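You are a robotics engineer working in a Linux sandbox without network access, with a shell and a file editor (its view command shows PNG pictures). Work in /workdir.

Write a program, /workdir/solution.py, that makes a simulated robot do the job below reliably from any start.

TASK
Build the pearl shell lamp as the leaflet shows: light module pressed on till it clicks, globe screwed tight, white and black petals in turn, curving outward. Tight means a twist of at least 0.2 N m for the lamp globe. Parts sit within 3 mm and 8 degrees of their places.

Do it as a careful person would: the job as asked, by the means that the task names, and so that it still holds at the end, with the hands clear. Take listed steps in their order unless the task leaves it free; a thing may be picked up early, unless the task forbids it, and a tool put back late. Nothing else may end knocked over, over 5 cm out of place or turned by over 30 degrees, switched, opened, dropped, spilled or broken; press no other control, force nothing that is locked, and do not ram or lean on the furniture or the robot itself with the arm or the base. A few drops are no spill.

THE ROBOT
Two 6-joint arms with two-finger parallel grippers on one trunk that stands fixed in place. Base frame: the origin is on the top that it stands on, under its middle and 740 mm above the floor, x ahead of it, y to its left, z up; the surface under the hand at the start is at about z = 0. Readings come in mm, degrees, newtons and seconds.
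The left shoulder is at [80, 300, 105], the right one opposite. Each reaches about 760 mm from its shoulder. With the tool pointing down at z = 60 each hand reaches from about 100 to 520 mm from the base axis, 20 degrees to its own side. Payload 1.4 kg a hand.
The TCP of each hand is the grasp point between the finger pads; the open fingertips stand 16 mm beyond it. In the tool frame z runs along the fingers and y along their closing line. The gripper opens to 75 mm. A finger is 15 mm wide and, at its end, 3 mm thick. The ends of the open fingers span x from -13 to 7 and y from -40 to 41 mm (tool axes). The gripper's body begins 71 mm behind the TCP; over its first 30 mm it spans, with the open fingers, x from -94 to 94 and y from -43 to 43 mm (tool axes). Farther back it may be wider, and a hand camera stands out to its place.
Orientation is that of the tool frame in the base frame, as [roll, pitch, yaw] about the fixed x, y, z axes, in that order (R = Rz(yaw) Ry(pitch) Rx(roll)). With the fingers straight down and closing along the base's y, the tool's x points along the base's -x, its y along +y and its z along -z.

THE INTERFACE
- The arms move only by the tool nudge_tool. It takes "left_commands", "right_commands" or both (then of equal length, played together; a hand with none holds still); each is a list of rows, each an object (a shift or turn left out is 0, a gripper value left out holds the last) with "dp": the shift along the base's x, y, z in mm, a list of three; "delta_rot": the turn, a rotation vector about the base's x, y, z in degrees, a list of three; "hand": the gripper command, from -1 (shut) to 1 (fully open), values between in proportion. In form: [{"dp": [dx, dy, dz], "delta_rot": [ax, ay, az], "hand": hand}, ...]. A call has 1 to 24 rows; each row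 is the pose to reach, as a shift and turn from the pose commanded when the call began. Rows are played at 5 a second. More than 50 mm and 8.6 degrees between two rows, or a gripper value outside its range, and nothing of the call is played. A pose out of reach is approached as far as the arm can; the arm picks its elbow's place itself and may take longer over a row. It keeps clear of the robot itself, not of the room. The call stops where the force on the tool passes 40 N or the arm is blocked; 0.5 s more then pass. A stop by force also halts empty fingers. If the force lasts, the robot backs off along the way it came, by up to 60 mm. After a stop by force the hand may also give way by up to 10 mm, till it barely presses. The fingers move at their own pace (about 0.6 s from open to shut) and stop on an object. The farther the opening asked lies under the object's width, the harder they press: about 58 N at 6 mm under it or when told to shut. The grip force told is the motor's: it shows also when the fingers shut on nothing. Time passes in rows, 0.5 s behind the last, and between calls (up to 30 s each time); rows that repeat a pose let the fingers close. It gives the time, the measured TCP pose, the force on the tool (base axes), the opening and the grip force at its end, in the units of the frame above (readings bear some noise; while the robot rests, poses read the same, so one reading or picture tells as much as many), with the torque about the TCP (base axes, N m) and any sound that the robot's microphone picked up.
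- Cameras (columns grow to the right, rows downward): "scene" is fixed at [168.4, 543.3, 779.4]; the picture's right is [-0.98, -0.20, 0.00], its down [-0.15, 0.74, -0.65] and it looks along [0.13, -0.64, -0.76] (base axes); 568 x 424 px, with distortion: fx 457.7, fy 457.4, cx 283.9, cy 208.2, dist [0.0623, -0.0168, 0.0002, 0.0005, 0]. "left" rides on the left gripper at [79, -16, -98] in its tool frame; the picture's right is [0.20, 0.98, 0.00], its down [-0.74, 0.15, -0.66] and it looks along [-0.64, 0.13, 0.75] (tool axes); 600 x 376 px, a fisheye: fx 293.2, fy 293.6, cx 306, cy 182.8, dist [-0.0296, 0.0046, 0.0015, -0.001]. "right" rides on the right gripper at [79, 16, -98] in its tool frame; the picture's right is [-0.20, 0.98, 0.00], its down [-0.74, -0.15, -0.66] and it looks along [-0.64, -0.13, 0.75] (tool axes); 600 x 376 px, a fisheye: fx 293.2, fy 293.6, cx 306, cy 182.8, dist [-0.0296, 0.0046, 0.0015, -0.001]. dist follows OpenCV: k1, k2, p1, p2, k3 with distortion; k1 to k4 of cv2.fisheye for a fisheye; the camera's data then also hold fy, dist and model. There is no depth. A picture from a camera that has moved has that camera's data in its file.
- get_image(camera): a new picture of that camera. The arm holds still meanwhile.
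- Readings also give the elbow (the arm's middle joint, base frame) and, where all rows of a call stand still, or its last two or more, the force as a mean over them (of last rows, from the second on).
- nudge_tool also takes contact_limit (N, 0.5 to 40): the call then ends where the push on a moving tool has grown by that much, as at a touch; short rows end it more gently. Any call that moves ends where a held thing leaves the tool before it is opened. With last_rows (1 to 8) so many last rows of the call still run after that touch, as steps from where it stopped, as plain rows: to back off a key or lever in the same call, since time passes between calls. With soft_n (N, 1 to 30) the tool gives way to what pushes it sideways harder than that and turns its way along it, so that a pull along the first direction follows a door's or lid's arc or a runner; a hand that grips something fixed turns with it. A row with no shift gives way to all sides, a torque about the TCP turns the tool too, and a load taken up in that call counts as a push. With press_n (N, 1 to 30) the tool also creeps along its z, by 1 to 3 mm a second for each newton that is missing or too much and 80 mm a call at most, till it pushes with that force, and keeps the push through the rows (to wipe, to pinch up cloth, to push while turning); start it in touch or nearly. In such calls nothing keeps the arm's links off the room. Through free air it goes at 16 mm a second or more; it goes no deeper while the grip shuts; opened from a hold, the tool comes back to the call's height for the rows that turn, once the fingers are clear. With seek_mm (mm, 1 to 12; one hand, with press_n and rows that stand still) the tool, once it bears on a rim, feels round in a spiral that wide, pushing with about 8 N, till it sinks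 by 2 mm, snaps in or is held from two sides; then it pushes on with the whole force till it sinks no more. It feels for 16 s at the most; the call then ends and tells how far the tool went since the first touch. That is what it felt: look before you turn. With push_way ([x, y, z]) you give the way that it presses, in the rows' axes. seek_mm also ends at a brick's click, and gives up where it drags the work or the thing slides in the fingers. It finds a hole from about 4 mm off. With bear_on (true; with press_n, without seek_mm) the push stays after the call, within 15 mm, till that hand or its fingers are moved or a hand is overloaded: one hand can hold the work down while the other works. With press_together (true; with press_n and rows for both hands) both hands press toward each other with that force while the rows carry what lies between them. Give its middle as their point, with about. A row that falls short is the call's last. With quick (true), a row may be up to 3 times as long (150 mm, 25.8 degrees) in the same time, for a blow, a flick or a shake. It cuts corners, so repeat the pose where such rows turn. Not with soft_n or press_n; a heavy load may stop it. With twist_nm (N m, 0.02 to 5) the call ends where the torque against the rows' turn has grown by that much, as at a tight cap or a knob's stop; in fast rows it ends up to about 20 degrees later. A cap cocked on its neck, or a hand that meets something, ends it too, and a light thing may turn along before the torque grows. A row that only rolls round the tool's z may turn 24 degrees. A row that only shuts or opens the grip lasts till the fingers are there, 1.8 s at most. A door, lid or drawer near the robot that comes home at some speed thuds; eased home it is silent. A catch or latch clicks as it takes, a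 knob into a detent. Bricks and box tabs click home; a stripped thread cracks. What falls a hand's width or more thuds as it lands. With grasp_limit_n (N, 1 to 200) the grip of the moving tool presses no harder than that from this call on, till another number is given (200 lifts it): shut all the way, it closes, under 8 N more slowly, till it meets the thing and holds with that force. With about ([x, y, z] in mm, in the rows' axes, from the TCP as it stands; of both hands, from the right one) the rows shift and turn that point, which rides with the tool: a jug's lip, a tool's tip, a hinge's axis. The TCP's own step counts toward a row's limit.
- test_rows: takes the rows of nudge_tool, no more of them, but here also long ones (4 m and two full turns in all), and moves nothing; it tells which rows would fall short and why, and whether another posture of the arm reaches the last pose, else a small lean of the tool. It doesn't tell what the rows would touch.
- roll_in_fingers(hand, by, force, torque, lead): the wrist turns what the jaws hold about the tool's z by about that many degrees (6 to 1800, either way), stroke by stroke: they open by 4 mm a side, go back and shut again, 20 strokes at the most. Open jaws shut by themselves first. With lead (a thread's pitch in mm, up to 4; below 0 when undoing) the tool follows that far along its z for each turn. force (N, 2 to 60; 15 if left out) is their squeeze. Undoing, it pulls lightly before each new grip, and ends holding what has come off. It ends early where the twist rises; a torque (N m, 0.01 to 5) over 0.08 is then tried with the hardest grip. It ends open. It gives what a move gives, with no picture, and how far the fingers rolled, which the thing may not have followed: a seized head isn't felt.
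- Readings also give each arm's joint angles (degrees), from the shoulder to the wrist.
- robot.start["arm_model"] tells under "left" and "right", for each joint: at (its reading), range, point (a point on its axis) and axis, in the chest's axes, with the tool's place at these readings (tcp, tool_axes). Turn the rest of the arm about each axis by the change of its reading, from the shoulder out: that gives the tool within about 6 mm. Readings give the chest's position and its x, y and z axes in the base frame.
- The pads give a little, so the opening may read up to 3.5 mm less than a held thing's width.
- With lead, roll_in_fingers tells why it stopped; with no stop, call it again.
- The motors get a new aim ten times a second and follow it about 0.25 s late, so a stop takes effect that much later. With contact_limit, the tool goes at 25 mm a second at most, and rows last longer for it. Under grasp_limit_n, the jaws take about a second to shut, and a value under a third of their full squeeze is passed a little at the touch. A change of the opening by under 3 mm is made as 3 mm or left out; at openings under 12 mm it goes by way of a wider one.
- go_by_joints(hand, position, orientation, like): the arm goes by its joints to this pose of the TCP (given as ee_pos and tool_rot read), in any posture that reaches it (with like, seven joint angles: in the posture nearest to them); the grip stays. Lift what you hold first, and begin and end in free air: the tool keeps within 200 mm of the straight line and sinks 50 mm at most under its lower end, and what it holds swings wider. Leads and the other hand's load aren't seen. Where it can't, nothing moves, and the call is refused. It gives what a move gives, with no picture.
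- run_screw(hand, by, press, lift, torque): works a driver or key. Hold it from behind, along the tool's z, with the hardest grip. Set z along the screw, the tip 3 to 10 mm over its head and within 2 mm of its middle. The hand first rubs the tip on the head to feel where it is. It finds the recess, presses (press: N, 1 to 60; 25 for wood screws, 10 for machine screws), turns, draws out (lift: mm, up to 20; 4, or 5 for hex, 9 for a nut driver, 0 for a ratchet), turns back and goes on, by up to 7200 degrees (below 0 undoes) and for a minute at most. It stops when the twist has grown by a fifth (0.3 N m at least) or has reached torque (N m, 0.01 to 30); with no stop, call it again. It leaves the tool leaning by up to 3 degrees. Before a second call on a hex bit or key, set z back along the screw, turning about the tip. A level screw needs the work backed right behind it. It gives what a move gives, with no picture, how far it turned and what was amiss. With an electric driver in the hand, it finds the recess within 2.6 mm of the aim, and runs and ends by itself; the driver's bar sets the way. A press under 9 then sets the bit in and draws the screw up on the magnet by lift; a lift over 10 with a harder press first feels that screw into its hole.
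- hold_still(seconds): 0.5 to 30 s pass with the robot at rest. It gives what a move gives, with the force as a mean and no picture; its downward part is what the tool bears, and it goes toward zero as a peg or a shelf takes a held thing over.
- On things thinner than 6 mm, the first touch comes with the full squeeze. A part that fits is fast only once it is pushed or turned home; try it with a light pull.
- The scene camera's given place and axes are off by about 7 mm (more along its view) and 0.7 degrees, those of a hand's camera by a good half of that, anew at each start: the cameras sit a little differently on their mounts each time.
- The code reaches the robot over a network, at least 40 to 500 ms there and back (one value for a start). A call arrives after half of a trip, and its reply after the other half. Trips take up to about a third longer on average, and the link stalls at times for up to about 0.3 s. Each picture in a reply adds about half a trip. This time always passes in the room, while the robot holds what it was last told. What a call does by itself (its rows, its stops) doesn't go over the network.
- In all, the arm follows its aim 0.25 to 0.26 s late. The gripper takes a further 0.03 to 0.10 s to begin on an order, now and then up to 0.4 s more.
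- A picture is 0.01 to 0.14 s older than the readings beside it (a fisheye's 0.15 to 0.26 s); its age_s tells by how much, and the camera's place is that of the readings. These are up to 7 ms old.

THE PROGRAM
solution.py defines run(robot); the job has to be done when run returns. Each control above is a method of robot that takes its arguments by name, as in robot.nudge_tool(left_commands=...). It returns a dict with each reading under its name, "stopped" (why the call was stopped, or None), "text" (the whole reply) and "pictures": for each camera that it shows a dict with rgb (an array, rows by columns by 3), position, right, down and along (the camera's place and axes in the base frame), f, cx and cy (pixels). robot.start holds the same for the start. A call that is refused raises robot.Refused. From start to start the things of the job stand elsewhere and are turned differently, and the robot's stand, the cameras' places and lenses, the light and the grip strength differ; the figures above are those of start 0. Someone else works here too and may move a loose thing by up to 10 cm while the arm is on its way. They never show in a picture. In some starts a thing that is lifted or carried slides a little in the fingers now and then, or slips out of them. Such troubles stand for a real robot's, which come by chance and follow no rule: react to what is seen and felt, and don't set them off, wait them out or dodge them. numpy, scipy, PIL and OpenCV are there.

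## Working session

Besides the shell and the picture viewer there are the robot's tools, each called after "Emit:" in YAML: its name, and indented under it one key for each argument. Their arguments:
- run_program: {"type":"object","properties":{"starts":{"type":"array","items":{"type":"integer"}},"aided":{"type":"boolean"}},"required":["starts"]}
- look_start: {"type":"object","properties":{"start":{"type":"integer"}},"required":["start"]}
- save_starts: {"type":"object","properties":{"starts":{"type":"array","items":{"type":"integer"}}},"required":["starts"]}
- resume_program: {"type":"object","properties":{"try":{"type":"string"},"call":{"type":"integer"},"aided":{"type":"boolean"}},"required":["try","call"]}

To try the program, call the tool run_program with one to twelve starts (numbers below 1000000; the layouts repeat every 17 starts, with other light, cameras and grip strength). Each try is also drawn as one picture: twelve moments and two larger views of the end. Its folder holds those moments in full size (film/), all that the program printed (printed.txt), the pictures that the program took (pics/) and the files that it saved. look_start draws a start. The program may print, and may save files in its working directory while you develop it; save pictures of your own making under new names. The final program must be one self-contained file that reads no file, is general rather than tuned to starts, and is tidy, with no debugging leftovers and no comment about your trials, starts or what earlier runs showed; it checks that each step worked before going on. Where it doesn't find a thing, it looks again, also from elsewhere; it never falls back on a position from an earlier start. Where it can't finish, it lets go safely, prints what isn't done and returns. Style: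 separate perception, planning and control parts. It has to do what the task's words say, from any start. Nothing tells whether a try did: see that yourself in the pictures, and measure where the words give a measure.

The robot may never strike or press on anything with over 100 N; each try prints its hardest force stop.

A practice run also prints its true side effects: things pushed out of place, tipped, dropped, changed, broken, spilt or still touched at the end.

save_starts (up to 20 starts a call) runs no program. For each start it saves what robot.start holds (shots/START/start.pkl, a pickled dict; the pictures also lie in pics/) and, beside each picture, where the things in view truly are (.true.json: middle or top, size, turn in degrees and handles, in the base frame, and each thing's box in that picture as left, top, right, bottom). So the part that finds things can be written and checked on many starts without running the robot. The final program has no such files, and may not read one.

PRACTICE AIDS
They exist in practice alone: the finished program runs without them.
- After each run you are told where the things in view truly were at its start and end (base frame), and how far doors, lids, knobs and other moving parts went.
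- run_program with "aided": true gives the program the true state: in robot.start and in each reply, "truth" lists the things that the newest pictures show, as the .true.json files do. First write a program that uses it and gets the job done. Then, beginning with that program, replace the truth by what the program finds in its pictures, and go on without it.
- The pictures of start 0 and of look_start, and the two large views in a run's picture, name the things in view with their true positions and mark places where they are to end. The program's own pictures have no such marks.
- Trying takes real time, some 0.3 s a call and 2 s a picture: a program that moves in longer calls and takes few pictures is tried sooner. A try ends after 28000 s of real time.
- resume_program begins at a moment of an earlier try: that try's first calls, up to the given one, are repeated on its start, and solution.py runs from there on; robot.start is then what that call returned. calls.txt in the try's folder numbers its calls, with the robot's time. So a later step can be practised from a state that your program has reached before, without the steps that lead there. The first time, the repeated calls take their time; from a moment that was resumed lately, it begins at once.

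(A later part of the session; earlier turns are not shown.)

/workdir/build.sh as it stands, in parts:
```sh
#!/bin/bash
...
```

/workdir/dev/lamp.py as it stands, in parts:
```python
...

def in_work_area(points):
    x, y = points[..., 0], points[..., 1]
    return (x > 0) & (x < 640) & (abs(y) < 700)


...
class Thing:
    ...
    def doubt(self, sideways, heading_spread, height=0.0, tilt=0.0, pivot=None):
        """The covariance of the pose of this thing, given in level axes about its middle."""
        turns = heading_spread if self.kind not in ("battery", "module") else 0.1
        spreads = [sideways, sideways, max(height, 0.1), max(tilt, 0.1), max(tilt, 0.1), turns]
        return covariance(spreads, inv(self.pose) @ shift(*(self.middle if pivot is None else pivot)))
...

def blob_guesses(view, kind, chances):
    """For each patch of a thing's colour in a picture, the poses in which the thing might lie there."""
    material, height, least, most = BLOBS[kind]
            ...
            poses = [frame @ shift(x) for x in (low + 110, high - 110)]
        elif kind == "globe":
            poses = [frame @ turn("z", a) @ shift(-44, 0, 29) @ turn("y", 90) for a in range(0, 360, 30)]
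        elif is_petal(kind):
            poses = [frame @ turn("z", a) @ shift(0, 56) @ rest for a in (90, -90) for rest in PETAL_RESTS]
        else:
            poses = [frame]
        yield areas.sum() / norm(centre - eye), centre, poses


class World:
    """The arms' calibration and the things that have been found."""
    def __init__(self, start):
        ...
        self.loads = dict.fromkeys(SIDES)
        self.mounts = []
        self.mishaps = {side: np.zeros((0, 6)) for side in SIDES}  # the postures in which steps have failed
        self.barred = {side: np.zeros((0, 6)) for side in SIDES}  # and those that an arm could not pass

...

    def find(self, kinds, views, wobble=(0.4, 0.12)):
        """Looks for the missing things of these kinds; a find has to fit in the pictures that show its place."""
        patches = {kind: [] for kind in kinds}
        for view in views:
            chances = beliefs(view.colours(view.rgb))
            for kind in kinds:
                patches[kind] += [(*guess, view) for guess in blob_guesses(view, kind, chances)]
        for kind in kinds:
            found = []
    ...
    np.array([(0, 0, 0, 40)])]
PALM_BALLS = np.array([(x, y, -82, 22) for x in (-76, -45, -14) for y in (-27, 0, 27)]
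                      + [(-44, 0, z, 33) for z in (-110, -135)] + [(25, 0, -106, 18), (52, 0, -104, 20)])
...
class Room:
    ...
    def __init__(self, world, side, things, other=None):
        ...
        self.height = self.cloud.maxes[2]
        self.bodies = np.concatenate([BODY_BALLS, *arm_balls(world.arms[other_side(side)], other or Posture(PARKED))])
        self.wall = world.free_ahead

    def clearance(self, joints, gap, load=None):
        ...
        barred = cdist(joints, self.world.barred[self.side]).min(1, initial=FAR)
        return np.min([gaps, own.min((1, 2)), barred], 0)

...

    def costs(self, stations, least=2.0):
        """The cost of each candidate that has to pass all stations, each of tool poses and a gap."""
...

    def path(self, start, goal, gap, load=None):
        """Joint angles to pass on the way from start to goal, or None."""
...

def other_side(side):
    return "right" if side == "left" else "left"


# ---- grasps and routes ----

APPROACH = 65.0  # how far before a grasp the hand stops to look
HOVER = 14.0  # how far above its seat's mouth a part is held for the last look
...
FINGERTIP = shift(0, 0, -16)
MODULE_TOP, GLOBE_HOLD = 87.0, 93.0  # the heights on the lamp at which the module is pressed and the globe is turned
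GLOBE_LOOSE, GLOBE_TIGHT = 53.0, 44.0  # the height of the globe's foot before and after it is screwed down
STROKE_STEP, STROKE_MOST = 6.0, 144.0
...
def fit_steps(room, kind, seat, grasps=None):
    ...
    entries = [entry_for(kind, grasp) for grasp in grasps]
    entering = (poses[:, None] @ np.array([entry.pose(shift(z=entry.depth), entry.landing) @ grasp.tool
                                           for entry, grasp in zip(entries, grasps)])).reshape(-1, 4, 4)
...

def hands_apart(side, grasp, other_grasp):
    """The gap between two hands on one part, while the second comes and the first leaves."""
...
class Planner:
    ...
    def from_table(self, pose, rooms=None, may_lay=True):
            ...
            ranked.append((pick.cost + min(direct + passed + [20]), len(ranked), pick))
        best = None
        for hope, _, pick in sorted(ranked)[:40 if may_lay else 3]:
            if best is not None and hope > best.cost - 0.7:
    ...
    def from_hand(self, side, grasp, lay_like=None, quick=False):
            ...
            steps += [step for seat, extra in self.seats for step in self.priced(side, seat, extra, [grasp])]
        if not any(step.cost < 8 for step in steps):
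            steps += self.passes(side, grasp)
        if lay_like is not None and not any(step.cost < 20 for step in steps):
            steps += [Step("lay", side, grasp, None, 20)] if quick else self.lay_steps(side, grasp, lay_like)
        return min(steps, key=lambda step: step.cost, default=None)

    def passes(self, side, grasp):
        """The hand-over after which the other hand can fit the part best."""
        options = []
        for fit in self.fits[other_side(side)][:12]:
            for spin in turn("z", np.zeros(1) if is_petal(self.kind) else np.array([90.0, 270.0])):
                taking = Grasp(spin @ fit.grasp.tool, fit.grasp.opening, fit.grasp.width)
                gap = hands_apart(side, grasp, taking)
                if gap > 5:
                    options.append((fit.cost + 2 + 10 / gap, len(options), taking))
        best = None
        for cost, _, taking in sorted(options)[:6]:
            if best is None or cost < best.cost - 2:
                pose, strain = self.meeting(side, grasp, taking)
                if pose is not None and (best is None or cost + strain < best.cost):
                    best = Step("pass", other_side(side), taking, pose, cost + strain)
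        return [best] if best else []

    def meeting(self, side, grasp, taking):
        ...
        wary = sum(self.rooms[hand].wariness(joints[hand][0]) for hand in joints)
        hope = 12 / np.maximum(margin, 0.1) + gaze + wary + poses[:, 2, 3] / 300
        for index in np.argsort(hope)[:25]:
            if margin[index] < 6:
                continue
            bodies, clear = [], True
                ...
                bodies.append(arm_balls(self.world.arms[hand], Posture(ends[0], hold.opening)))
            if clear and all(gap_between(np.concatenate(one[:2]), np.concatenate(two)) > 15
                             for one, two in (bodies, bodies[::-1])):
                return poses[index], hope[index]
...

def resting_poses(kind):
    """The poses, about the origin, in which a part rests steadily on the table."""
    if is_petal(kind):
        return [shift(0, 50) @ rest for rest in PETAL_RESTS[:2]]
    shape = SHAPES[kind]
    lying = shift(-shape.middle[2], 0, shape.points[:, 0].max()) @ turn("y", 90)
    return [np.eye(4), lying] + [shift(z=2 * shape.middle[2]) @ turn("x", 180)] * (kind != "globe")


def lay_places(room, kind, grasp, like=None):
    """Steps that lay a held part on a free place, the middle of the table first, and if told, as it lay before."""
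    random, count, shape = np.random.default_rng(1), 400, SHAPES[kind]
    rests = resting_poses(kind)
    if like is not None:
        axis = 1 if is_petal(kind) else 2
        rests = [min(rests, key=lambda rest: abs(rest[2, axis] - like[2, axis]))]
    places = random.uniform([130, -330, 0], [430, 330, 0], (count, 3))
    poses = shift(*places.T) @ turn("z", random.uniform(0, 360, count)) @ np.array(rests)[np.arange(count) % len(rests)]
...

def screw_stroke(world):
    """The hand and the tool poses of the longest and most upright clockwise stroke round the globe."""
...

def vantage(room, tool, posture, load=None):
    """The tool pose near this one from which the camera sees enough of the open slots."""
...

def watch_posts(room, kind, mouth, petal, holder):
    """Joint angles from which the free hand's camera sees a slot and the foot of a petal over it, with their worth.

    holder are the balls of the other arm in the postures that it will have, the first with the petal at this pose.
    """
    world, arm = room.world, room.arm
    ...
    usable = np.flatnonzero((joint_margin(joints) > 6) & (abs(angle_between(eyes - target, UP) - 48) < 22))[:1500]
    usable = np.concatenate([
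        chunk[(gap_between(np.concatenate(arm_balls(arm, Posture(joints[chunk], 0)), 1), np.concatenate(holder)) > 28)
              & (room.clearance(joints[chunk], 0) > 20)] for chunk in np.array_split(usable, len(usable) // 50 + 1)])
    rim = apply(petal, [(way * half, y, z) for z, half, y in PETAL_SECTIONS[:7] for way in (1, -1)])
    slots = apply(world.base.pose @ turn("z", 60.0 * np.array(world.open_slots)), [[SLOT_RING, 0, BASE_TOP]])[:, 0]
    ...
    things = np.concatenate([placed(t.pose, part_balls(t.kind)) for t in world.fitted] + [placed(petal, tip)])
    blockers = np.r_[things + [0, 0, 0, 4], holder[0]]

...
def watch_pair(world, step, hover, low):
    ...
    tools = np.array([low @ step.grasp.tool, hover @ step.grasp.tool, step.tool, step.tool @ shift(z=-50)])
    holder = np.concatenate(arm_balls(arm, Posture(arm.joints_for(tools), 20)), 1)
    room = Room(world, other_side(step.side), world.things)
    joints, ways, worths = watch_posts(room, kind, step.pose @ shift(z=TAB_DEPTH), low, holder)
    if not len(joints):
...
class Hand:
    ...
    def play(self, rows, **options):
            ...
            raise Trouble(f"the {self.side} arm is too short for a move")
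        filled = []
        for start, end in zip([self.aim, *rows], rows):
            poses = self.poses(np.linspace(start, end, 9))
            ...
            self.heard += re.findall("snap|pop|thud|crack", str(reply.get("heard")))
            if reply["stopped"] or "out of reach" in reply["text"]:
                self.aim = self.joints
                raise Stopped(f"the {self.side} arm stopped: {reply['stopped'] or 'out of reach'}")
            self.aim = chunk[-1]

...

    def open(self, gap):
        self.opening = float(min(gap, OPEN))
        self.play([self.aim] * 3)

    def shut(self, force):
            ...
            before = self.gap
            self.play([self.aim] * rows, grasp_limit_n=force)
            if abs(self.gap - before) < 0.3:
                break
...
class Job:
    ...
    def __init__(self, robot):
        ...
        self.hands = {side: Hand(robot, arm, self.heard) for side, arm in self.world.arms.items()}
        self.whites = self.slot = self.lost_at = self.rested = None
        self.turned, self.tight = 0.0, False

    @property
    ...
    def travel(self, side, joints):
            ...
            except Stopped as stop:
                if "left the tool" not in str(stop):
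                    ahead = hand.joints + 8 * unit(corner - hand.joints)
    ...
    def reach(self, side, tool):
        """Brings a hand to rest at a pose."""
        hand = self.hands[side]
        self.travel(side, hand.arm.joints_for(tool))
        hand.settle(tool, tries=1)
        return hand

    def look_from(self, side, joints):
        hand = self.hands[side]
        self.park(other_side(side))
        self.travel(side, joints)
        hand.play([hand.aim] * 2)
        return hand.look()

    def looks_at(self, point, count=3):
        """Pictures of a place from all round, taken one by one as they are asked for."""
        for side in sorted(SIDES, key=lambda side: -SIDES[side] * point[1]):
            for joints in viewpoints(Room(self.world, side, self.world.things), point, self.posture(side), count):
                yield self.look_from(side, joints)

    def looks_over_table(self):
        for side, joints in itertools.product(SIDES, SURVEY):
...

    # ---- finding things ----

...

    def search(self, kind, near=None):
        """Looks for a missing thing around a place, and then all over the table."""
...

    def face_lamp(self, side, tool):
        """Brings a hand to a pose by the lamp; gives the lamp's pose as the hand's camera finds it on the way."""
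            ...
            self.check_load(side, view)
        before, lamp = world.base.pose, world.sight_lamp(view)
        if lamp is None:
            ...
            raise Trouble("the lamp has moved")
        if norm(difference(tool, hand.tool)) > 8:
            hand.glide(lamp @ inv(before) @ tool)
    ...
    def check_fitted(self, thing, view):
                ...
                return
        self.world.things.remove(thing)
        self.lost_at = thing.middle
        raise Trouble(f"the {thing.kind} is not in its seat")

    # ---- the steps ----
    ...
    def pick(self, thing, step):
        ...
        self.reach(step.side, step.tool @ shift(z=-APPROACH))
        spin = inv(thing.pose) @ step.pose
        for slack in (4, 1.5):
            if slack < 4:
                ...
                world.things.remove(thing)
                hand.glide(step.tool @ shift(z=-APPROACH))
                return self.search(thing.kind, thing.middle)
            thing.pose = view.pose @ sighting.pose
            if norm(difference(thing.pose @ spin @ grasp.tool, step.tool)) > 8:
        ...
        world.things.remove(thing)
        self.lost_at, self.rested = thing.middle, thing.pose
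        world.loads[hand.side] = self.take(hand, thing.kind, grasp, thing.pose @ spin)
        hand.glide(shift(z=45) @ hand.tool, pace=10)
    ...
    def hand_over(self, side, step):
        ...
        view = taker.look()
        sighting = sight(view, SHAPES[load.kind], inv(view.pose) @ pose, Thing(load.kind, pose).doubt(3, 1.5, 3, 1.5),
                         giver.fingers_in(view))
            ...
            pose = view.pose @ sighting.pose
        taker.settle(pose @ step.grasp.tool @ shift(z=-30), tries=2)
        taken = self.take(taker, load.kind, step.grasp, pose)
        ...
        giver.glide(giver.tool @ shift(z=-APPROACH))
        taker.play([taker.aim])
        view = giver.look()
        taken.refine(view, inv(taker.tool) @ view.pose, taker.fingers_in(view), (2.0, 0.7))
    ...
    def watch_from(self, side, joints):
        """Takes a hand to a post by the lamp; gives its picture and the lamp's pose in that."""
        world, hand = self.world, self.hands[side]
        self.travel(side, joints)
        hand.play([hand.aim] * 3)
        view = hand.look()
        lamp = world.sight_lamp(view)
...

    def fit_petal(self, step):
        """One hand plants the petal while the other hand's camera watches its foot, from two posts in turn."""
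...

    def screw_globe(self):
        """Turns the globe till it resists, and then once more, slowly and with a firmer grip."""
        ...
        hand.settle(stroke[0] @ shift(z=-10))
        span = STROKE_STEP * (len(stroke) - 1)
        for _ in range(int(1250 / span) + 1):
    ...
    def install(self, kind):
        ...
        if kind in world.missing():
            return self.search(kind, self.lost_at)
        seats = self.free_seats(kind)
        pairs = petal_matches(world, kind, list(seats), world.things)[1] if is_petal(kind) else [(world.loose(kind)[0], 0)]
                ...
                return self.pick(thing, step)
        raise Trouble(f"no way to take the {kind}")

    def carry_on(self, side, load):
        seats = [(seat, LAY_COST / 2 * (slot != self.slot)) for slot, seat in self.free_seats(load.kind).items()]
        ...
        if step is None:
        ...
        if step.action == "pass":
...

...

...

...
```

```bash
cd /workdir; cat > /tmp/e.py <<'EOF'
import sys; sys.path.insert(0,'/workdir/dev')
from sub import *
# --- room: berth between the arms, soft limits
sub(30,'''PALM_BALLS = np.array(''','''BERTH = np.outer([20] * 5 + [48, 48, 42], [0, 0, 0, 1])  # the robot keeps the other arm so far from the lower links
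PALM_BALLS = np.array(''')
sub(30,'''        self.bodies = np.concatenate([BODY_BALLS, *arm_balls(world.arms[other_side(side)], other or Posture(PARKED))])
''','''        upper, lower, hand = arm_balls(world.arms[other_side(side)], other or Posture(PARKED))
        self.other = np.concatenate([upper, lower, hand], -2).reshape(-1, 4)
        self.bodies = np.r_[BODY_BALLS, np.concatenate([upper, lower + BERTH, hand], -2).reshape(-1, 4)]
''')
sub(30,'''        return np.min([gaps, own.min((1, 2)), barred], 0)''','''        berth = gap_between(np.concatenate([upper, lower + BERTH], 1), self.other)
        return np.min([gaps, own.min((1, 2)), barred, berth], 0)''')
cut(30,'''    def costs(self, stations, least=2.0):''','''    def path(self''','''    def costs(self, stations, least=0.0):
        """The cost of each candidate that has to pass all stations, each of tool poses and a gap.

        It rises steeply before the joints' limits, the stretched arm and the least clearance.
        """
        joints = [self.arm.joints_for(tools) for tools, _ in stations]
        margin = np.min([joint_margin(q) for q in joints], 0)
        elbow = np.nan_to_num(np.min([q[:, 2] for q in joints], 0))
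        room = np.where((margin > 1.5) & (elbow > 21), FAR, -np.inf)
        for q, (_, gaps) in zip(joints, stations):
            gaps = np.broadcast_to(gaps, room.shape)
            for gap in np.unique(gaps):
                chosen = (gaps == gap) & (room > least)
                if chosen.any():
                    room[chosen] = np.minimum(room[chosen], self.clearance(q[chosen], gap))
        cost = (np.interp(margin, (1.5, 4, 8, 16, 40), (12, 3, 1, 0.5, 0.2))
                + np.interp(room - least, (0, 2, 3, 5, 10, 30), (16, 6, 3, 1.5, 0.7, 0.2))
                + np.interp(elbow, (21, 28, 40, 55), (12, 3, 1, 0))
                + np.max([self.wariness(q) for q in joints], 0))
        return np.where(room > least, cost, np.inf)

''')
# --- routes
cut(35,'''    entering = (poses[:, None] @ np.array([entry.pose(''','''def hands_apart''','''
    def entering(height, share=1.0):
        places = [entry.pose(shift(z=entry.depth + height), entry.landing, share) for entry in entries]
        return (poses[:, None] @ np.array(places) @ np.array([grasp.tool for grasp in grasps])).reshape(-1, 4, 4)

    stations = [(shift(z=2) @ tools, loose), (tools @ shift(z=-25), loose), (tools @ shift(z=-50), loose),
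                (entering(0), widths)]
    if is_petal(kind):
        stations += [(entering(12), widths), (entering(STANDOFF, 0.5), widths)]
        costs = 3 * (1 + tools[:, 2, 2])
    else:
        stations += [(entering(HOVER + 10), widths)]
        blind = ((entering(0) @ room.arm.mount)[:, 2, 3] < 110) | (angle_between(tools[:, :3, 2], -UP) > 55)
        end_on = [kind == "globe" and angle_between((grasp.tool @ room.arm.mount)[:3, 3] - 40 * UP, UP) < 22
                  for grasp in grasps]
        costs = 3 * (1 + tools[:, 2, 2]) + 9 * blind + 3 * np.tile(end_on, len(poses))
    return best_steps("fit", room.side, grasps, poses, costs + room.costs(stations, -1.0), seat)


''')
cut(35,'''        if not any(step.cost < 8 for step in steps):
            steps += self.passes''','''        best = None
        for cost, _, taking in sorted(options)''','''        if not any(step.cost < 8 for step in steps):
            steps += self.passes(side, grasp, [(fit.cost, fit.grasp) for fit in self.fits[other_side(side)][:12]])
        if not any(step.cost < 20 for step in steps):
            if grasp.width < 10:
                steps += self.passes_back(side, grasp)
            elif lay_like is not None:
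                steps += [Step("lay", side, grasp, None, 20)] if quick else self.lay_steps(side, grasp, lay_like)
        return min(steps, key=lambda step: step.cost, default=None)

    def passes_back(self, side, grasp):
        """The hand-over after which the other hand holds a pinched petal by its tab again."""
        return self.passes(side, grasp, [(16 + hold.cost, hold) for hold in edge_grasps() if hold.cost < 0.7])

    def passes(self, side, grasp, wishes):
        """The best hand-over to one of these grasps of the other hand, each given with its cost."""
        options = []
        for cost, wish in wishes:
            for spin in turn("z", np.zeros(1) if is_petal(self.kind) else np.array([90.0, 270.0])):
                taking = Grasp(spin @ wish.tool, wish.opening, wish.width)
                gap = hands_apart(side, grasp, taking)
                if gap > 5:
                    options.append((cost + 2 + 10 / gap, len(options), taking))
''')
sub(35,'''        hope = 12 / np.maximum(margin, 0.1) + gaze + wary + poses[:, 2, 3] / 300
''','''        hope = 20 / np.maximum(margin - 4, 0.1) + gaze + wary + poses[:, 2, 3] / 300
''')
sub(35,"            if margin[index] < 6:\n","            if margin[index] < 8:\n")
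sub(35,'''            if clear and all(gap_between(np.concatenate(one[:2]), np.concatenate(two)) > 15
                             for one, two in (bodies, bodies[::-1])):''','''            if clear and all(gap_between(np.r_[upper, lower + BERTH], np.concatenate(other)) > 5
                             for (upper, lower, _), other in (bodies, bodies[::-1])):''')
sub(35,'''    if like is not None:
        axis = 1 if is_petal(kind) else 2
        rests = [min(rests, key=lambda rest: abs(rest[2, axis] - like[2, axis]))]
''','''    if like is not None and is_petal(kind):
        rests = [min(rests, key=lambda rest: abs(rest[2, 1] - like[2, 1]))]
''')
cut(35,'def resting_poses(kind):','def lay_places','')
sub(35,'''def watch_posts(room, kind, mouth, petal, holder):
    """Joint angles from which the free hand's camera sees a slot and the foot of a petal over it, with their worth.

    holder are the balls of the other arm in the postures that it will have, the first with the petal at this pose.
    """''','''def watch_posts(room, kind, mouth, petal, holder):
    """Joint angles from which the free hand's camera sees a slot and the foot of a petal over it, with their worth.

    holder are the balls of the arm that holds the petal at this pose.
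    """''')
cut(35,'''    usable = np.concatenate([
        chunk[(gap_between(''','''    rim = apply(petal''','''    usable = np.concatenate([chunk[room.clearance(joints[chunk], 0) > 22]
                             for chunk in np.array_split(usable, len(usable) // 50 + 1)])
''')
sub(35,"blockers = np.r_[things + [0, 0, 0, 4], holder[0]]","blockers = np.r_[things + [0, 0, 0, 4], holder]")
sub(35,'''    holder = np.concatenate(arm_balls(arm, Posture(arm.joints_for(tools), 20)), 1)
    room = Room(world, other_side(step.side), world.things)
''','''    postures = Posture(arm.joints_for(tools), 20, placed(inv(step.grasp.tool), part_balls(kind)))
    room = Room(world, other_side(step.side), world.things, postures)
    holder = np.concatenate(arm_balls(arm, Posture(postures.joints[0], 20)))
''')
# strokes, base turn
cut(35,'def screw_stroke(world):','def vantage','''def best_stroke(world, height, span):
    """The hand and the tool poses of the longest and most upright clockwise stroke round the lamp's axis."""
    options = []
    for side in SIDES:
        room, tilts = Room(world, side, world.things), range(-60, 61, 15)
        tools, costs = top_tools(room, world.base.pose @ shift(z=height), tilts, (PAD, OPEN), 20)
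        for tilt, ring, ring_costs in zip(tilts, tools @ PAD, costs):
            joints = room.arm.joints_for(ring)
            smooth = (ring_costs < 4.5) & (abs(joints - np.roll(joints, 1, 0)).max(1) < 4 * STROKE_STEP)
            for first in np.flatnonzero(smooth & (room.costs([(ring @ shift(z=-APPROACH), OPEN)]) < 15)):
                run = (first + np.arange(int(span / STROKE_STEP) + 1)) % len(ring)
                run = run[np.cumprod(smooth[run]) > 0]
                if len(run) > 3:
                    options.append((60 / len(run) + abs(tilt) / 10 + ring_costs[run].mean(), side, ring[run]))
    return min(options, key=lambda option: option[0])[1:] if options else None


def base_turn(world):
    """By how much the base has to be turned so that the hands get at all of its slots."""
    def hardest_slot(angle):
        base = world.base.pose @ turn("z", angle)
        things = [Thing("base", base), Thing("globe", base @ shift(z=GLOBE_TIGHT))] + world.all("rack")
        rooms = [Room(world, side, things) for side in SIDES]
        return max(min(least_cost(fit_steps(room, "white petal", slot_pose(base, slot))) for room in rooms)
                   for slot in range(6))

    if hardest_slot(0) < 11:
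        return 0
    return min(range(-24, 25, 6), key=lambda angle: hardest_slot(angle) + (angle != 0))


def blocker_step(world, things):
    """The step that picks up a loose part which keeps the hands from one of these things, or None."""
    for thing, other in itertools.product(things, world.things):
        movable = other.seat is None and other.kind not in ("base", "rack") and other is not thing
        if movable and norm(other.middle - thing.middle) < 130:
            rest = [item for item in world.things if item is not other]
            if any(pick_steps(Room(world, side, rest), thing.kind, thing.pose) for side in SIDES):
                steps = [step for side in SIDES
                         for step in pick_steps(Room(world, side, world.things), other.kind, other.pose)]
                if steps:
                    return other, min(steps, key=lambda step: step.cost)
    return None


''')
sub(35,'''MODULE_TOP, GLOBE_HOLD = 87.0, 93.0  # the heights on the lamp at which the module is pressed and the globe is turned
''','''MODULE_TOP = 87.0
SOCKET_HOLD, GLOBE_HOLD = 57.0, 93.0  # the heights at which the base and the globe are turned
''')
# --- world
sub(25,'''def in_work_area(points):
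    x, y = points[..., 0], points[..., 1]
    return (x > 0) & (x < 640) & (abs(y) < 700)
''','''def resting_poses(kind):
    """The poses, about the origin, in which a part rests steadily on the table."""
    if is_petal(kind):
        return [shift(0, 50) @ rest for rest in PETAL_RESTS[:2]]
    shape = SHAPES[kind]
    lying = shift(-shape.middle[2], 0, shape.points[:, 0].max()) @ turn("y", 90)
    return [np.eye(4), lying] + [shift(z=2 * shape.middle[2]) @ turn("x", 180)] * (kind != "globe")


def in_work_area(points):
    x, y = points[..., 0], points[..., 1]
    return (x > 0) & (x < 640) & (abs(y) < 630)
''')
sub(25,'''        turns = heading_spread if self.kind not in ("battery", "module") else 0.1
''','''        turns = 0.1 if self.kind in ("battery", "module", "globe") and abs(self.pose[2, 2]) > 0.9 else heading_spread
''')
sub(25,'''def blob_guesses(view, kind, chances):
    """For each patch of a thing's colour in a picture, the poses in which the thing might lie there."""''','''def blob_guesses(view, kind, chances, tumbled):
    """For each patch of a thing's colour in a picture, the poses in which the thing might lie there."""''')
sub(25,'''        elif kind == "globe":
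            poses = [frame @ turn("z", a) @ shift(-44, 0, 29) @ turn("y", 90) for a in range(0, 360, 30)]
        elif is_petal(kind):
            poses = [frame @ turn("z", a) @ shift(0, 56) @ rest for a in (90, -90) for rest in PETAL_RESTS]
        else:
            poses = [frame]
''','''        elif is_petal(kind):
            poses = [frame @ turn("z", a) @ shift(0, 56) @ rest for a in (90, -90) for rest in PETAL_RESTS]
        else:
            upright, lying, *upside_down = resting_poses(kind)
            rolled = [turn("z", a) @ shift(-5 * (kind == "globe")) @ lying for a in range(0, 360, 30)]
            rests = rolled + [upright, *upside_down] if tumbled else rolled if kind == "globe" else [upright]
            poses = list(frame @ np.array(rests))
''')
sub(25,'''    def find(self, kinds, views, wobble=(0.4, 0.12)):
        """Looks for the missing things of these kinds; a find has to fit in the pictures that show its place."""
        patches = {kind: [] for kind in kinds}
        for view in views:
            chances = beliefs(view.colours(view.rgb))
            for kind in kinds:
                patches[kind] += [(*guess, view) for guess in blob_guesses(view, kind, chances)]
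''','''    def find(self, kinds, views, wobble=(0.4, 0.12), since=0):
        """Looks for missing things in the pictures from one on; a find has to fit in all that show its place."""
        patches = {kind: [] for kind in kinds}
        for view in views[since:]:
            chances = beliefs(view.colours(view.rgb))
            for kind in kinds:
                patches[kind] += [(*guess, view) for guess in blob_guesses(view, kind, chances, kind in self.fallen)]
''')
sub(25,'''        self.mounts = []
''','''        self.mounts = []
        self.fallen = set()  # the kinds of part that may have tumbled
''')
# --- control
sub(40,'''        filled = []
''','''        filled, rows = [], list(np.clip(rows, JOINT_MIN + 0.5, JOINT_MAX - 0.5))
''')
sub(40,'''            if reply["stopped"] or "out of reach" in reply["text"]:
                self.aim = self.joints
                raise Stopped(f"the {self.side} arm stopped: {reply['stopped'] or 'out of reach'}")
''','''            short = re.search(r"out of reach[^\\n;]*", reply["text"])
            if reply["stopped"] or short:
                self.aim = self.joints
                raise Stopped(f"the {self.side} arm stopped: {reply['stopped'] or short.group()}")
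''')
sub(40,'''        self.opening = float(min(gap, OPEN))
        self.play([self.aim] * 3)
''','''        self.opening = float(min(gap, OPEN))
        self.rest(3)
''')
sub(40,'''            self.play([self.aim] * rows, grasp_limit_n=force)
''','''            self.rest(rows, grasp_limit_n=force)
''')
sub(40,'''    def open(self, gap):''','''    def rest(self, rows, **options):
        with suppress(Stopped):
            self.play([self.aim] * rows, **options)

    def open(self, gap):''')
# --- job
sub(50,'''                if "left the tool" not in str(stop):''','''                if not re.search("left the tool|other arm", str(stop)):''')
sub(50,"        hand.play([hand.aim] * 2)\n        return hand.look()","        hand.rest(2)\n        return hand.look()")
sub(50,"        hand.play([hand.aim] * 3)\n","        hand.rest(3)\n")
sub(50,"        taker.play([taker.aim])\n","        taker.rest(1)\n")
cut(50,'''    def looks_over_table(self):''','''    # ---- finding things''','''    def looks_over_table(self, near):
        for side, joints in itertools.product(nearer_first(near), SURVEY):
            posture = self.posture(side)
            if Room(self.world, side, self.world.things).clearance(joints[None], posture.gap, posture.load) > 15:
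                yield self.look_from(side, joints)

    def looks_all_round(self, point):
        return itertools.chain(self.looks_at(point), self.looks_over_table(point))

''')
sub(50,"        for side in sorted(SIDES, key=lambda side: -SIDES[side] * point[1]):\n","        for side in nearer_first(point):\n")
sub(30,'''def other_side(side):
    return "right" if side == "left" else "left"
''','''def other_side(side):
    return "right" if side == "left" else "left"


def nearer_first(point):
    return sorted(SIDES, key=lambda side: -SIDES[side] * point[1])
''')
cut(50,'''    def search(self, kind, near=None):''','''    def face_lamp''','''    def search(self, kind):
        """Looks for a missing thing where one was last seen and then all over the table; a find is checked closely."""
        world, views, known = self.world, [], len(self.world.things)
        for side, hand in self.hands.items():
            hand.opening = hand.opening if world.loads[side] else OPEN
        for view in self.looks_all_round(self.last_seen * [1, 1, 0]):
            views.append(view)
            world.find([kind], views, since=-1)
            for thing in world.things[known:]:
                views += itertools.islice(self.looks_at(thing.middle), 2)
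                for slack in (6, 3):
                    world.locate(thing, views, slack, most=4)
                if thing.evidence < 0.7:
                    world.things.remove(thing)
            if len(world.things) > known:
                return
        raise Trouble(f"the {kind} is nowhere to be seen")

    def lamp_in(self, view, leeway):
        """The lamp's pose by a picture. If it isn't where it was, it is looked for, and the step begins anew."""
        world = self.world
        lamp = world.sight_lamp(view)
        if lamp is None:
            looks = itertools.chain([view], self.looks_all_round(world.base.middle))
            found = any(world.find_lamp(look) for look in looks)
            raise Trouble("the lamp had to be looked for" if found else "the lamp is nowhere to be seen")
        if norm(difference(lamp, world.base.pose)) > leeway:
            world.move_lamp(lamp)
            raise Trouble("the lamp has moved")
        return lamp

''')
cut(50,'''        before, lamp = world.base.pose, world.sight_lamp(view)''','''        if norm(difference(tool, hand.tool)) > 8:''','''        before, lamp = world.base.pose, self.lamp_in(view, 12)
        world.move_lamp(lamp)
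''')
cut(50,'''        world, hand = self.world, self.hands[side]
        self.travel(side, joints)''','''    def fit_petal''','''        hand = self.hands[side]
        self.travel(side, joints)
        hand.rest(3)
        view = hand.look()
        return view, self.lamp_in(view, 14)

''')
sub(50,'''        self.world.things.remove(thing)
        self.lost_at = thing.middle
''','''        self.world.things.remove(thing)
        self.world.fallen.add(thing.kind)
        self.last_seen = thing.middle
''')
sub(50,'''        self.whites = self.slot = self.lost_at = self.rested = None
        self.turned, self.tight = 0.0, False
''','''        self.whites = self.slot = self.rested = None
        self.last_seen = np.array([300.0, 0, 0])
        self.turned, self.tight, self.base_ready = 0.0, False, False
''')
sub(50,'''        spin = inv(thing.pose) @ step.pose
''','''        spin, self.last_seen = inv(thing.pose) @ step.pose, thing.middle
''')
sub(50,'''                hand.glide(step.tool @ shift(z=-APPROACH))
                return self.search(thing.kind, thing.middle)
''','''                hand.glide(step.tool @ shift(z=-APPROACH))
                return self.search(thing.kind)
''')
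sub(50,"        self.lost_at, self.rested = thing.middle, thing.pose\n","        self.rested = thing.pose\n")
cut(50,'''        sighting = sight(view, SHAPES[load.kind], inv(view.pose) @ pose''','''        taker.settle(pose @ step.grasp.tool @ shift(z=-30)''','''        doubt = Thing(load.kind, pose).doubt(3, 1.5, 3, 1.5)
        sighting = load.best_fit(view, inv(giver.tool) @ view.pose, doubt, giver.fingers_in(view), (0.4, 0.12))
        if sighting.good:
            expected, pose = pose, view.pose @ sighting.pose
            if norm(difference(pose, expected)[3:]) > 9 and is_petal(load.kind):
                load.swing_like(replace(load, pose=inv(giver.tool) @ pose))
                raise Trouble(f"the {load.kind} has swung in the fingers")
''')
cut(50,'''    def screw_globe(self):''','''        span = STROKE_STEP''','''    def begin_stroke(self, height, span, clockwise=True):
        """Brings an open hand round the lamp's axis; gives the hand and the tool poses of its stroke."""
        found = best_stroke(self.world, height, span)
        if found is None:
            raise Trouble("no hand can turn there")
        side, stroke = found[0], found[1][::1 if clockwise else -1]
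        hand, on_lamp = self.hands[side], inv(self.world.base.pose) @ stroke
        hand.opening = OPEN
        stroke = self.face_lamp(side, stroke[0] @ shift(z=-APPROACH)) @ on_lamp
        hand.settle(stroke[0] @ shift(z=-10))
        return hand, stroke

    def turn_base(self):
        """Turns the base by its socket if one of its slots is out of the hands' reach."""
        angle = base_turn(self.world)
        self.base_ready = angle == 0
        if angle:
            hand, stroke = self.begin_stroke(SOCKET_HOLD, max(abs(angle) + STROKE_STEP, 18), angle < 0)
            hand.glide(stroke[0])
            hand.shut(HARDEST_GRIP)
            with suppress(Stopped):
                hand.play(hand.arm.joints_for(stroke[:int(abs(angle) / STROKE_STEP) + 2]) + hand.bias)
            hand.rest(2)
            hand.glide(hand.tool)
            hand.open(OPEN)
            hand.glide(hand.tool @ shift(z=-APPROACH))
            any(self.world.find_lamp(look) for look in self.looks_all_round(self.world.base.middle))

    def screw_globe(self):
        """Turns the globe till it resists, and then once more, slowly and with a firmer grip."""
        hand, stroke = self.begin_stroke(GLOBE_HOLD, STROKE_MOST)
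''')
sub(50,"            return self.search(kind, self.lost_at)\n","            return self.search(kind)\n")
sub(50,'''        raise Trouble(f"no way to take the {kind}")
''','''        blocker = blocker_step(world, world.loose(kind))
        if blocker is None:
            raise Trouble(f"no way to take the {kind}")
        return self.pick(*blocker)
''')
cut(50,'''    def put_down(self):''','''    def stages(self):''','''    def put_down(self):
        """Lays whatever the hands hold on a free place of the table; a pinched petal is first taken by its tab."""
        for side in [*SIDES, *SIDES]:
            load = self.world.loads[side]
            if load is not None:
                planner, grasp = Planner(self.world, load.kind, []), self.held_grasp(side)
                steps = planner.passes_back(side, grasp) if load.width < 10 else (
                    lay_places(planner.rooms[side], load.kind, grasp))
                self.carry_out(side, next(iter(steps), None))

    def recover(self):
        """Notes the postures in which a step has failed, and whether a part has been lost."""
        for side, hand in self.hands.items():
            self.world.mishaps[side] = np.r_[self.world.mishaps[side], [hand.joints]]
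            load = self.world.loads[side]
            if load is not None:
                hand.rest(2)
                if not load.fills(hand.gap):
                    self.last_seen = hand.tool[:3, 3]
                    self.world.loads[side] = None
                    self.world.fallen.add(load.kind)
                    hand.open(load.width + 20)

''')
cut(50,'''        step = Planner(self.world, load.kind, seats).from_hand''','''        if step.action == "pass":''','''        self.carry_out(side, Planner(self.world, load.kind, seats).from_hand(side, self.held_grasp(side), self.rested))

    def carry_out(self, side, step):
        load = self.world.loads[side]
        if step is None:
            raise Trouble(f"no way on for the {load.kind}")
''')
sub(50,'''        yield from fitting("battery")
''','''        yield "turning the base", self.base_ready, self.turn_base
        yield from fitting("battery")
''')
W='/workdir/dev/wrap.py'
sub(W,"lambda j,k,n=None:say('search',k,n is not None and f1(n)))","lambda j,k:say('search',k,f1(j.last_seen)),after=lambda r,c,j,k:say('  found',f1(j.world.things[-1].middle),'ev %.2f'%j.world.things[-1].evidence,tr(k,j.world.things[-1].pose)))\n    hook(lamp,'base_turn',after=lambda r,c,w:say('base turn',r,'yaw %.1f'%heading(w.base.pose[:,0])))")
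sub(W,"job.heard.append('snap'); job.tight=True","job.heard.append('snap'); job.tight=True; job.base_ready=True")
EOF
python3 /tmp/e.py && ./build.sh && cd dev && python3 -c "import wrap; wrap.install()" && export OMP_NUM_THREADS=1 OPENBLAS_NUM_THREADS=1 && python3 slots.py 2 7 8 14 && cat plan1.py
```

```text
 2 170  -78  109 l 1.6/29/123 l 1.6/29/123| 169 ---------- ----------|-131 r 1.4/25/138 r 1.4/25/138| -71 r 1.7/29/134 r 1.7/29/134| -11 r 2.5/38/112 r 2.5/38/112|  49 l 1.7/25/85 l 1.7/25/85
 7 160   23  -81 r 1.6/29/131 r 1.6/29/131| -21 r 2.1/38/111 r 2.1/38/111|  39 l 1.9/29/113 l 1.9/29/113|  99 l 1.6/29/138 l 1.6/29/138| 159 l 4.1/50/150 l 4.1/50/150|-141 r 3.8/50/154 r 3.8/50/146
 8 390  248  105 l 2.0/29/110 l 2.0/29/110| 165 l 1.3/25/132 l 1.3/25/132|-135 l 1.5/25/103 l 1.5/25/103| -75 l 2.7/38/86 l 2.7/38/86| -15 r 7.3/76/69 r 8.9/76/69|  45 l 3.6/50/90 l 3.6/50/90
14 377 -178   82 r 3.3/50/97 r 3.3/50/97| 142 r 1.7/25/98 r 1.7/25/98|-158 r 1.3/25/132 r 1.3/25/132| -98 r 1.8/25/96 r 1.8/25/96| -38 r 3.3/50/95 r 3.3/50/95|  22 l 5.1/63/77 l 5.1/63/77
from ds import *
import time,json
np.set_printoptions(precision=1,suppress=True,linewidth=220)
def world(L):
    st=pickle.load(open(f'/workdir/shots/{L}/start.pkl','rb')); W=World(st)
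    if L<12: W.things=pickle.load(open(f'/workdir/dev/worlds/world{102+L}.pkl','rb'))
    return W
def show(s): return None if s is None else f"{s.action} {s.side[0]} {s.cost:.1f}"
def carry(W,t,seats):
    t0=time.time(); P=Planner(W,t.kind,seats); s=P.from_table(t.pose); o=[show(s)]; W.things.remove(t); like=t.pose
    for i in range(6):
        if s is None or s.action=='fit': break
        if s.action=='lay':
            t=Thing(t.kind,s.pose); W.things.append(t); s=Planner(W,t.kind,seats).from_table(t.pose); W.things.remove(t)
        else: s=Planner(W,t.kind,seats).from_hand(s.side,s.grasp,like)
        o.append(show(s))
    print('  ',t.kind[:5],o,'%.1fs'%(time.time()-t0)); return s
if __name__=='__main__':
  for L in map(int,sys.argv[1:]):
    W=world(L); B=W.base.pose; print(L,B[:2,3])
    for k in ('battery','module','globe'):
        seat=B@shift(z=SEATS[k][1]); carry(W,W.all(k)[0],[(seat,0)]); W.things.append(Thing(k,seat))
    for k,slots in (('white petal',[0,2,4]),('black petal',[1,3,5])):
        for t in W.all(k):
            seats=[(slot_pose(B,i),0) for i in slots]; s=carry(W,t,seats); i=0 if s is None or s.seat is None else [norm(x[0]-s.seat)<1 for x in seats].index(True)
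            W.things.append(Thing(k,seats[i][0])); slots.pop(i)
```

```bash
cd /workdir/dev; export OMP_NUM_THREADS=1 OPENBLAS_NUM_THREADS=1; cat > plan6.py <<'EOF'
from plan1 import *
import itertools
def short(W,t,seats):
    import io,contextlib
    f=io.StringIO()
    with contextlib.redirect_stdout(f): s=carry(W,t,seats)
    return s,f.getvalue().strip().replace("'",'').replace(', ',',')
for L in map(int,sys.argv[2:]):
    W=world(L); B=W.base.pose
    if sys.argv[1]=='tumble':
        for k in ('battery','module','globe'):
            t0=W.all(k)[0]; W.things.remove(t0); seat=B@shift(z=SEATS[k][1])
            for r,a in ((1,0),(1,100),(1,200),(2,0)) if k!='globe' else ((0,0),):
                t=Thing(k,shift(*t0.middle[:2])@turn('z',a)@resting_poses(k)[r]); W.things.append(t); print(L,r,short(W,t,[(seat,0)])[1],flush=True)
            W.things.append(Thing(k,seat,seat=inv(B)@seat))
        continue
    a=base_turn(W); o=[f'{L} turn {a}']; W.move_lamp(B@turn('z',a)); B=W.base.pose
    for k in ('battery','module','globe'):
        seat=B@shift(z=SEATS[k][1]); s,x=short(W,W.all(k)[0],[(seat,0)]); o.append(x); W.things.append(Thing(k,seat,seat=inv(B)@seat))
    ws=white_slots(W)
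    for k in ('white petal','black petal'):
        for _ in range(3):
            sl=[i for i in W.open_slots if (i in ws)==(k[0]=='w')]
            t,i=petal_matches(W,k,sl,W.things)[1][0]; seat=slot_pose(B,i); s,x=short(W,t,[(seat,0)]); o.append(x)
            if s is not None:
                W.loads[s.side]=Load(k,3.5,inv(s.grasp.tool)); e=entry_for(k,s.grasp); m=s.pose@shift(z=14)
                o[-1]+=' P%d'%len(watch_pair(W,s,e.pose(m,e.landing+22*UP,.5),e.pose(m,e.landing+10*UP))); W.loads[s.side]=None
            W.things.append(Thing(k,seat,seat=inv(B)@seat))
    print(' | '.join(o).replace('pick ','').replace('pass ','>').replace('fit ','F'),flush=True)
EOF
(python3 plan6.py all 0 1 2 3 4 5 > /tmp/p1.txt 2>&1 &); python3 plan6.py all 6 7 8 9 10 11 > /tmp/p2.txt 2>&1; sleep 20; cat /tmp/p1.txt /tmp/p2.txt; python3 plan6.py tumble 1 7
```

```text
0 turn 0 | batte [r 6.5,Fr 3.5] 0.8s | modul [r 3.0,Fr 1.7] 1.0s | globe [r 7.9,>l 6.3,Fl 1.4] 1.1s | white [r 8.7,>l 7.1,Fl 2.0] 1.9s P2 | white [l 8.3,>r 6.6,Fr 1.7] 0.8s P2 | white [l 9.0,>r 6.2,Fr 1.3] 1.6s P2 | black [r 13.9,>l 8.9,Fl 2.6] 1.1s P2 | black [r 18.2,>l 12.9,Fl 2.8] 1.5s P2 | black [r 20.8,>l 15.3,Fl 11.4] 0.9s P2
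1 turn 0 | batte [l 5.1,Fl 2.7] 0.8s | modul [r 4.6,Fr 2.7] 1.0s | globe [r 6.3,Fr 2.9] 0.7s | white [l 9.0,>r 7.2,Fr 1.9] 0.8s P2 | white [r 15.0,>l 8.8,Fl 2.6] 1.8s P2 | white [l 8.0,>r 5.2,Fr 1.3] 0.7s P2 | black [r 7.0,>l 5.4,Fl 1.7] 1.8s P2 | black [l 8.7,>r 5.9,Fr 2.0] 2.2s P2 | black [r 14.5,>l 11.9,Fl 3.0] 1.1s P2
2 turn 24 | batte [r 3.8,Fr 2.0] 0.9s | modul [r 2.9,Fr 1.5] 1.0s | globe [r 7.9,>l 6.0,Fl 1.1] 1.2s | white [r 8.2,>l 5.4,Fl 1.5] 1.5s P2 | white [l 8.7,>r 6.8,Fr 1.7] 1.3s P2 | white [l 15.8,>r 6.9,Fr 1.6] 0.8s P2 | black [r 10.0,>l 7.5,Fl 2.0] 1.6s P2 | black [l 13.0,>r 6.2,Fr 1.8] 0.9s P2 | black [r 11.5,>l 6.0,Fl 1.7] 0.8s P2
3 turn 0 | batte [l 5.1,Fl 2.8] 0.7s | modul [r 4.7,Fr 2.3] 0.8s | globe [r 7.6,>l 6.2,Fl 1.0] 1.0s | white [r 7.8,>l 6.1,Fl 1.8] 1.2s P2 | white [l 8.5,>r 6.6,Fr 1.7] 2.2s P2 | white [l 9.9,>r 5.6,Fr 1.3] 1.5s P2 | black [l 7.8,>r 6.0,Fr 1.9] 2.3s P2 | black [r 10.6,>l 8.9,Fl 2.7] 1.7s P2 | black [r 9.8,>l 7.6,Fl 1.9] 0.8s P2
4 turn 0 | batte [r 3.6,Fr 2.3] 1.0s | modul [r 3.4,Fr 1.7] 1.2s | globe [r 7.4,>l 5.5,Fl 0.9] 1.0s | white [l 8.6,>r 7.1,Fr 1.7] 1.6s P2 | white [l 9.0,>r 6.9,Fr 1.7] 1.7s P2 | white [r 9.7,>l 7.5,Fl 1.8] 1.9s P2 | black [r 9.6,>l 7.0,Fl 1.6] 0.9s P2 | black [r 16.5,>l 6.1,Fl 1.5] 0.7s P2 | black [r 35.9,lay r 33.2,l 7.5,>r 5.9,Fr 1.3] 7.4s P2
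5 turn 0 | batte [l 5.0,Fl 2.8] 0.7s | modul [l 3.5,Fl 1.8] 1.1s | globe [r 8.0,>l 5.9,Fl 1.4] 0.9s | white [l 9.6,>r 8.1,Fr 2.8] 1.2s P2 | white [l 7.4,>r 5.6,Fr 1.9] 1.3s P2 | white [r 8.5,>l 5.4,Fl 1.3] 1.0s P2 | black [r 6.8,>l 5.2,Fl 1.3] 1.8s P2 | black [l 8.8,>r 7.0,Fr 2.1] 1.4s P2 | black [r 11.3,>l 8.6,Fl 2.5] 0.8s P2
6 turn 0 | batte [l 5.0,Fl 2.8] 0.6s | modul [l 4.2,Fl 2.2] 1.1s | globe [r 8.3,>l 6.4,Fl 1.0] 1.3s | white [l 10.0,>r 8.3,Fr 2.7] 2.3s P2 | white [r 7.7,>l 6.0,Fl 1.3] 1.6s P2 | white [l 8.3,>r 5.8,Fr 2.0] 1.1s P2 | black [r 21.7,lay r 31.8,l 11.6,>r 7.4,Fr 1.9] 9.9s P2 | black [r 7.8,>l 5.2,Fl 1.4] 1.5s P2 | black [r 18.2,>l 7.3,Fl 1.9] 0.7s P2
7 turn 0 | batte [r 4.9,Fr 2.7] 0.7s | modul [l 2.9,Fl 1.5] 1.1s | globe [l 8.3,>r 6.1,Fr 0.9] 1.0s | white [r 7.9,>l 6.0,Fl 1.5] 2.1s P2 | white [l 8.5,>r 6.6,Fr 1.6] 1.2s P2 | white [l 10.0,>r 7.3,Fr 2.1] 1.0s P2 | black [r 7.9,>l 6.1,Fl 1.8] 1.0s P2 | black [r 10.6,>l 8.0,Fl 2.6] 0.5s P2 | black [l 16.4,>r 7.0,Fr 1.7] 1.0s P2
8 turn 0 | batte [l 5.3,Fl 2.1] 0.5s | modul [l 2.9,Fl 1.6] 0.9s | globe [r 7.8,>l 5.8,Fl 0.9] 0.9s | white [l 15.4,>r 11.5,Fr 3.2] 1.6s P2 | white [l 13.0,>r 10.4,Fr 3.5] 1.0s P2 | white [l 24.4,lay l 24.9,r 12.3,>l 8.5,Fl 2.5] 7.1s P2 | black [r 7.0,>l 5.4,Fl 1.6] 1.9s P2 | black [r 8.5,>l 6.0,Fl 1.9] 0.7s P2 | black [l 20.2,>r 14.3,Fr 5.4] 1.5s P2
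9 turn 0 | batte [l 3.2,Fl 1.9] 0.8s | modul [l 3.3,Fl 1.7] 1.0s | globe [r 6.7,Fr 3.0] 0.8s | white [l 9.8,>r 7.9,Fr 2.6] 1.7s P2 | white [r 8.1,>l 6.2,Fl 1.8] 3.1s P2 | white [l 21.7,>r 8.2,Fr 2.8] 0.5s P2 | black [r 8.2,>l 6.5,Fl 1.6] 0.7s P2 | black [r 8.9,>l 5.9,Fl 1.8] 1.0s P2 | black [l 17.9,>r 9.0,Fr 2.5] 1.3s P2
10 turn 0 | batte [r 3.2,Fr 1.5] 0.9s | modul [r 2.9,Fr 1.5] 1.0s | globe [r 8.1,>l 6.6,Fl 1.4] 1.0s | white [r 13.8,>l 9.1,Fl 2.9] 1.4s P2 | white [l 9.1,>r 5.8,Fr 1.7] 0.8s P2 | white [l 21.2,>r 8.3,Fr 2.1] 0.5s P2 | black [r 11.2,>l 8.6,Fl 2.5] 1.8s P2 | black [r 22.2,lay r 18.9,l 9.1,>r 7.5,Fr 2.2] 11.1s P2 | black [r 11.5,>l 8.4,Fl 2.5] 0.6s P2
11 turn 0 | batte [l 2.8,Fl 1.5] 0.7s | modul [l 2.9,Fl 1.5] 0.9s | globe [l 8.1,>r 5.9,Fr 1.3] 0.9s | white [r 11.9,>l 6.2,Fl 1.7] 1.3s P2 | white [l 8.0,>r 5.6,Fr 1.7] 1.0s P2 | white [l 16.1,>r 9.0,Fr 2.2] 0.6s P2 | black [l 8.2,>r 6.6,Fr 1.7] 2.2s P2 | black [r 7.6,>l 5.7,Fl 1.6] 1.0s P2 | black [r 8.7,>l 6.7,Fl 2.3] 2.0s P2
1 1 batte [pick r 10.2,pass l 7.1,fit l 1.5] 0.9s
1 1 batte [pick l 7.5,fit l 3.9] 0.5s
1 1 batte [pick r 10.2,pass l 7.1,fit l 1.5] 0.8s
1 2 batte [pick l 9.4,pass r 8.2,fit r 11.0] 1.2s
1 1 modul [pick r 9.3,pass l 6.5,fit l 1.2] 1.1s
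1 1 modul [pick r 9.7,pass l 6.3,fit l 1.2] 1.1s
1 1 modul [pick r 7.9,fit r 3.5] 0.7s
1 2 modul [pick r 9.5,pass l 7.5,fit l 1.3] 1.7s
1 0 globe [pick l 3.4,fit l 1.5] 0.7s
7 1 batte [pick r 11.0,pass l 6.2,fit l 1.5] 0.8s
7 1 batte [pick r 10.1,pass l 5.8,fit l 1.5] 0.8s
7 1 batte [pick r 7.1,fit r 3.8] 0.5s
7 2 batte [pick r 9.3,pass l 7.1,fit l 1.5] 1.1s
7 1 modul [pick l 9.2,pass r 6.4,fit r 1.2] 1.3s
7 1 modul [pick l 6.6,fit l 3.5] 0.8s
7 1 modul [pick l 9.0,pass r 6.1,fit r 1.2] 1.3s
7 2 modul [pick r 9.4,pass l 7.1,fit l 1.5] 2.4s
7 0 globe [pick l 4.1,fit l 1.5] 0.6s
```

```bash
cd /workdir; cat >> dev/wrap.py <<'EOF'
def drops(job,kinds,height=110,tilt=25):
    """provokes one drop for each of these kinds after the pick"""
    todo=list(kinds); f=Job.carry_on
    def g(j,side,load):
        if load.kind not in todo: return f(j,side,load)
        todo.remove(load.kind); h=j.hands[side]
        for t in (tilt,-tilt,0):
            goal=shift(z=height-h.tool[2,3])@h.tool@turn('y',t)
            if joint_margin(h.arm.joints_for(goal))>3: j.reach(side,goal); break
        h.open(OPEN); h.rest(8); h.picture(); t=near(load.kind,h.tool[:3,3]); say('DROP',load.kind,f1(h.tool[:3,3]),t and (t['centre'],t['tilt']))
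        raise Trouble('dropped')
    Job.carry_on=g
EOF
cat > solution.py <<'EOF'
import sys,os; sys.path.insert(0,'/workdir/dev'); import wrap
n=int(os.getcwd().split('start')[-1]); run=wrap.make(limit=230,stop=lambda j:j.clicked,prepare=lambda j:wrap.drops(j,['battery','module'],[110,170,230][n%3],[10,35][n%2]))
EOF
```

```text
(no output)
```

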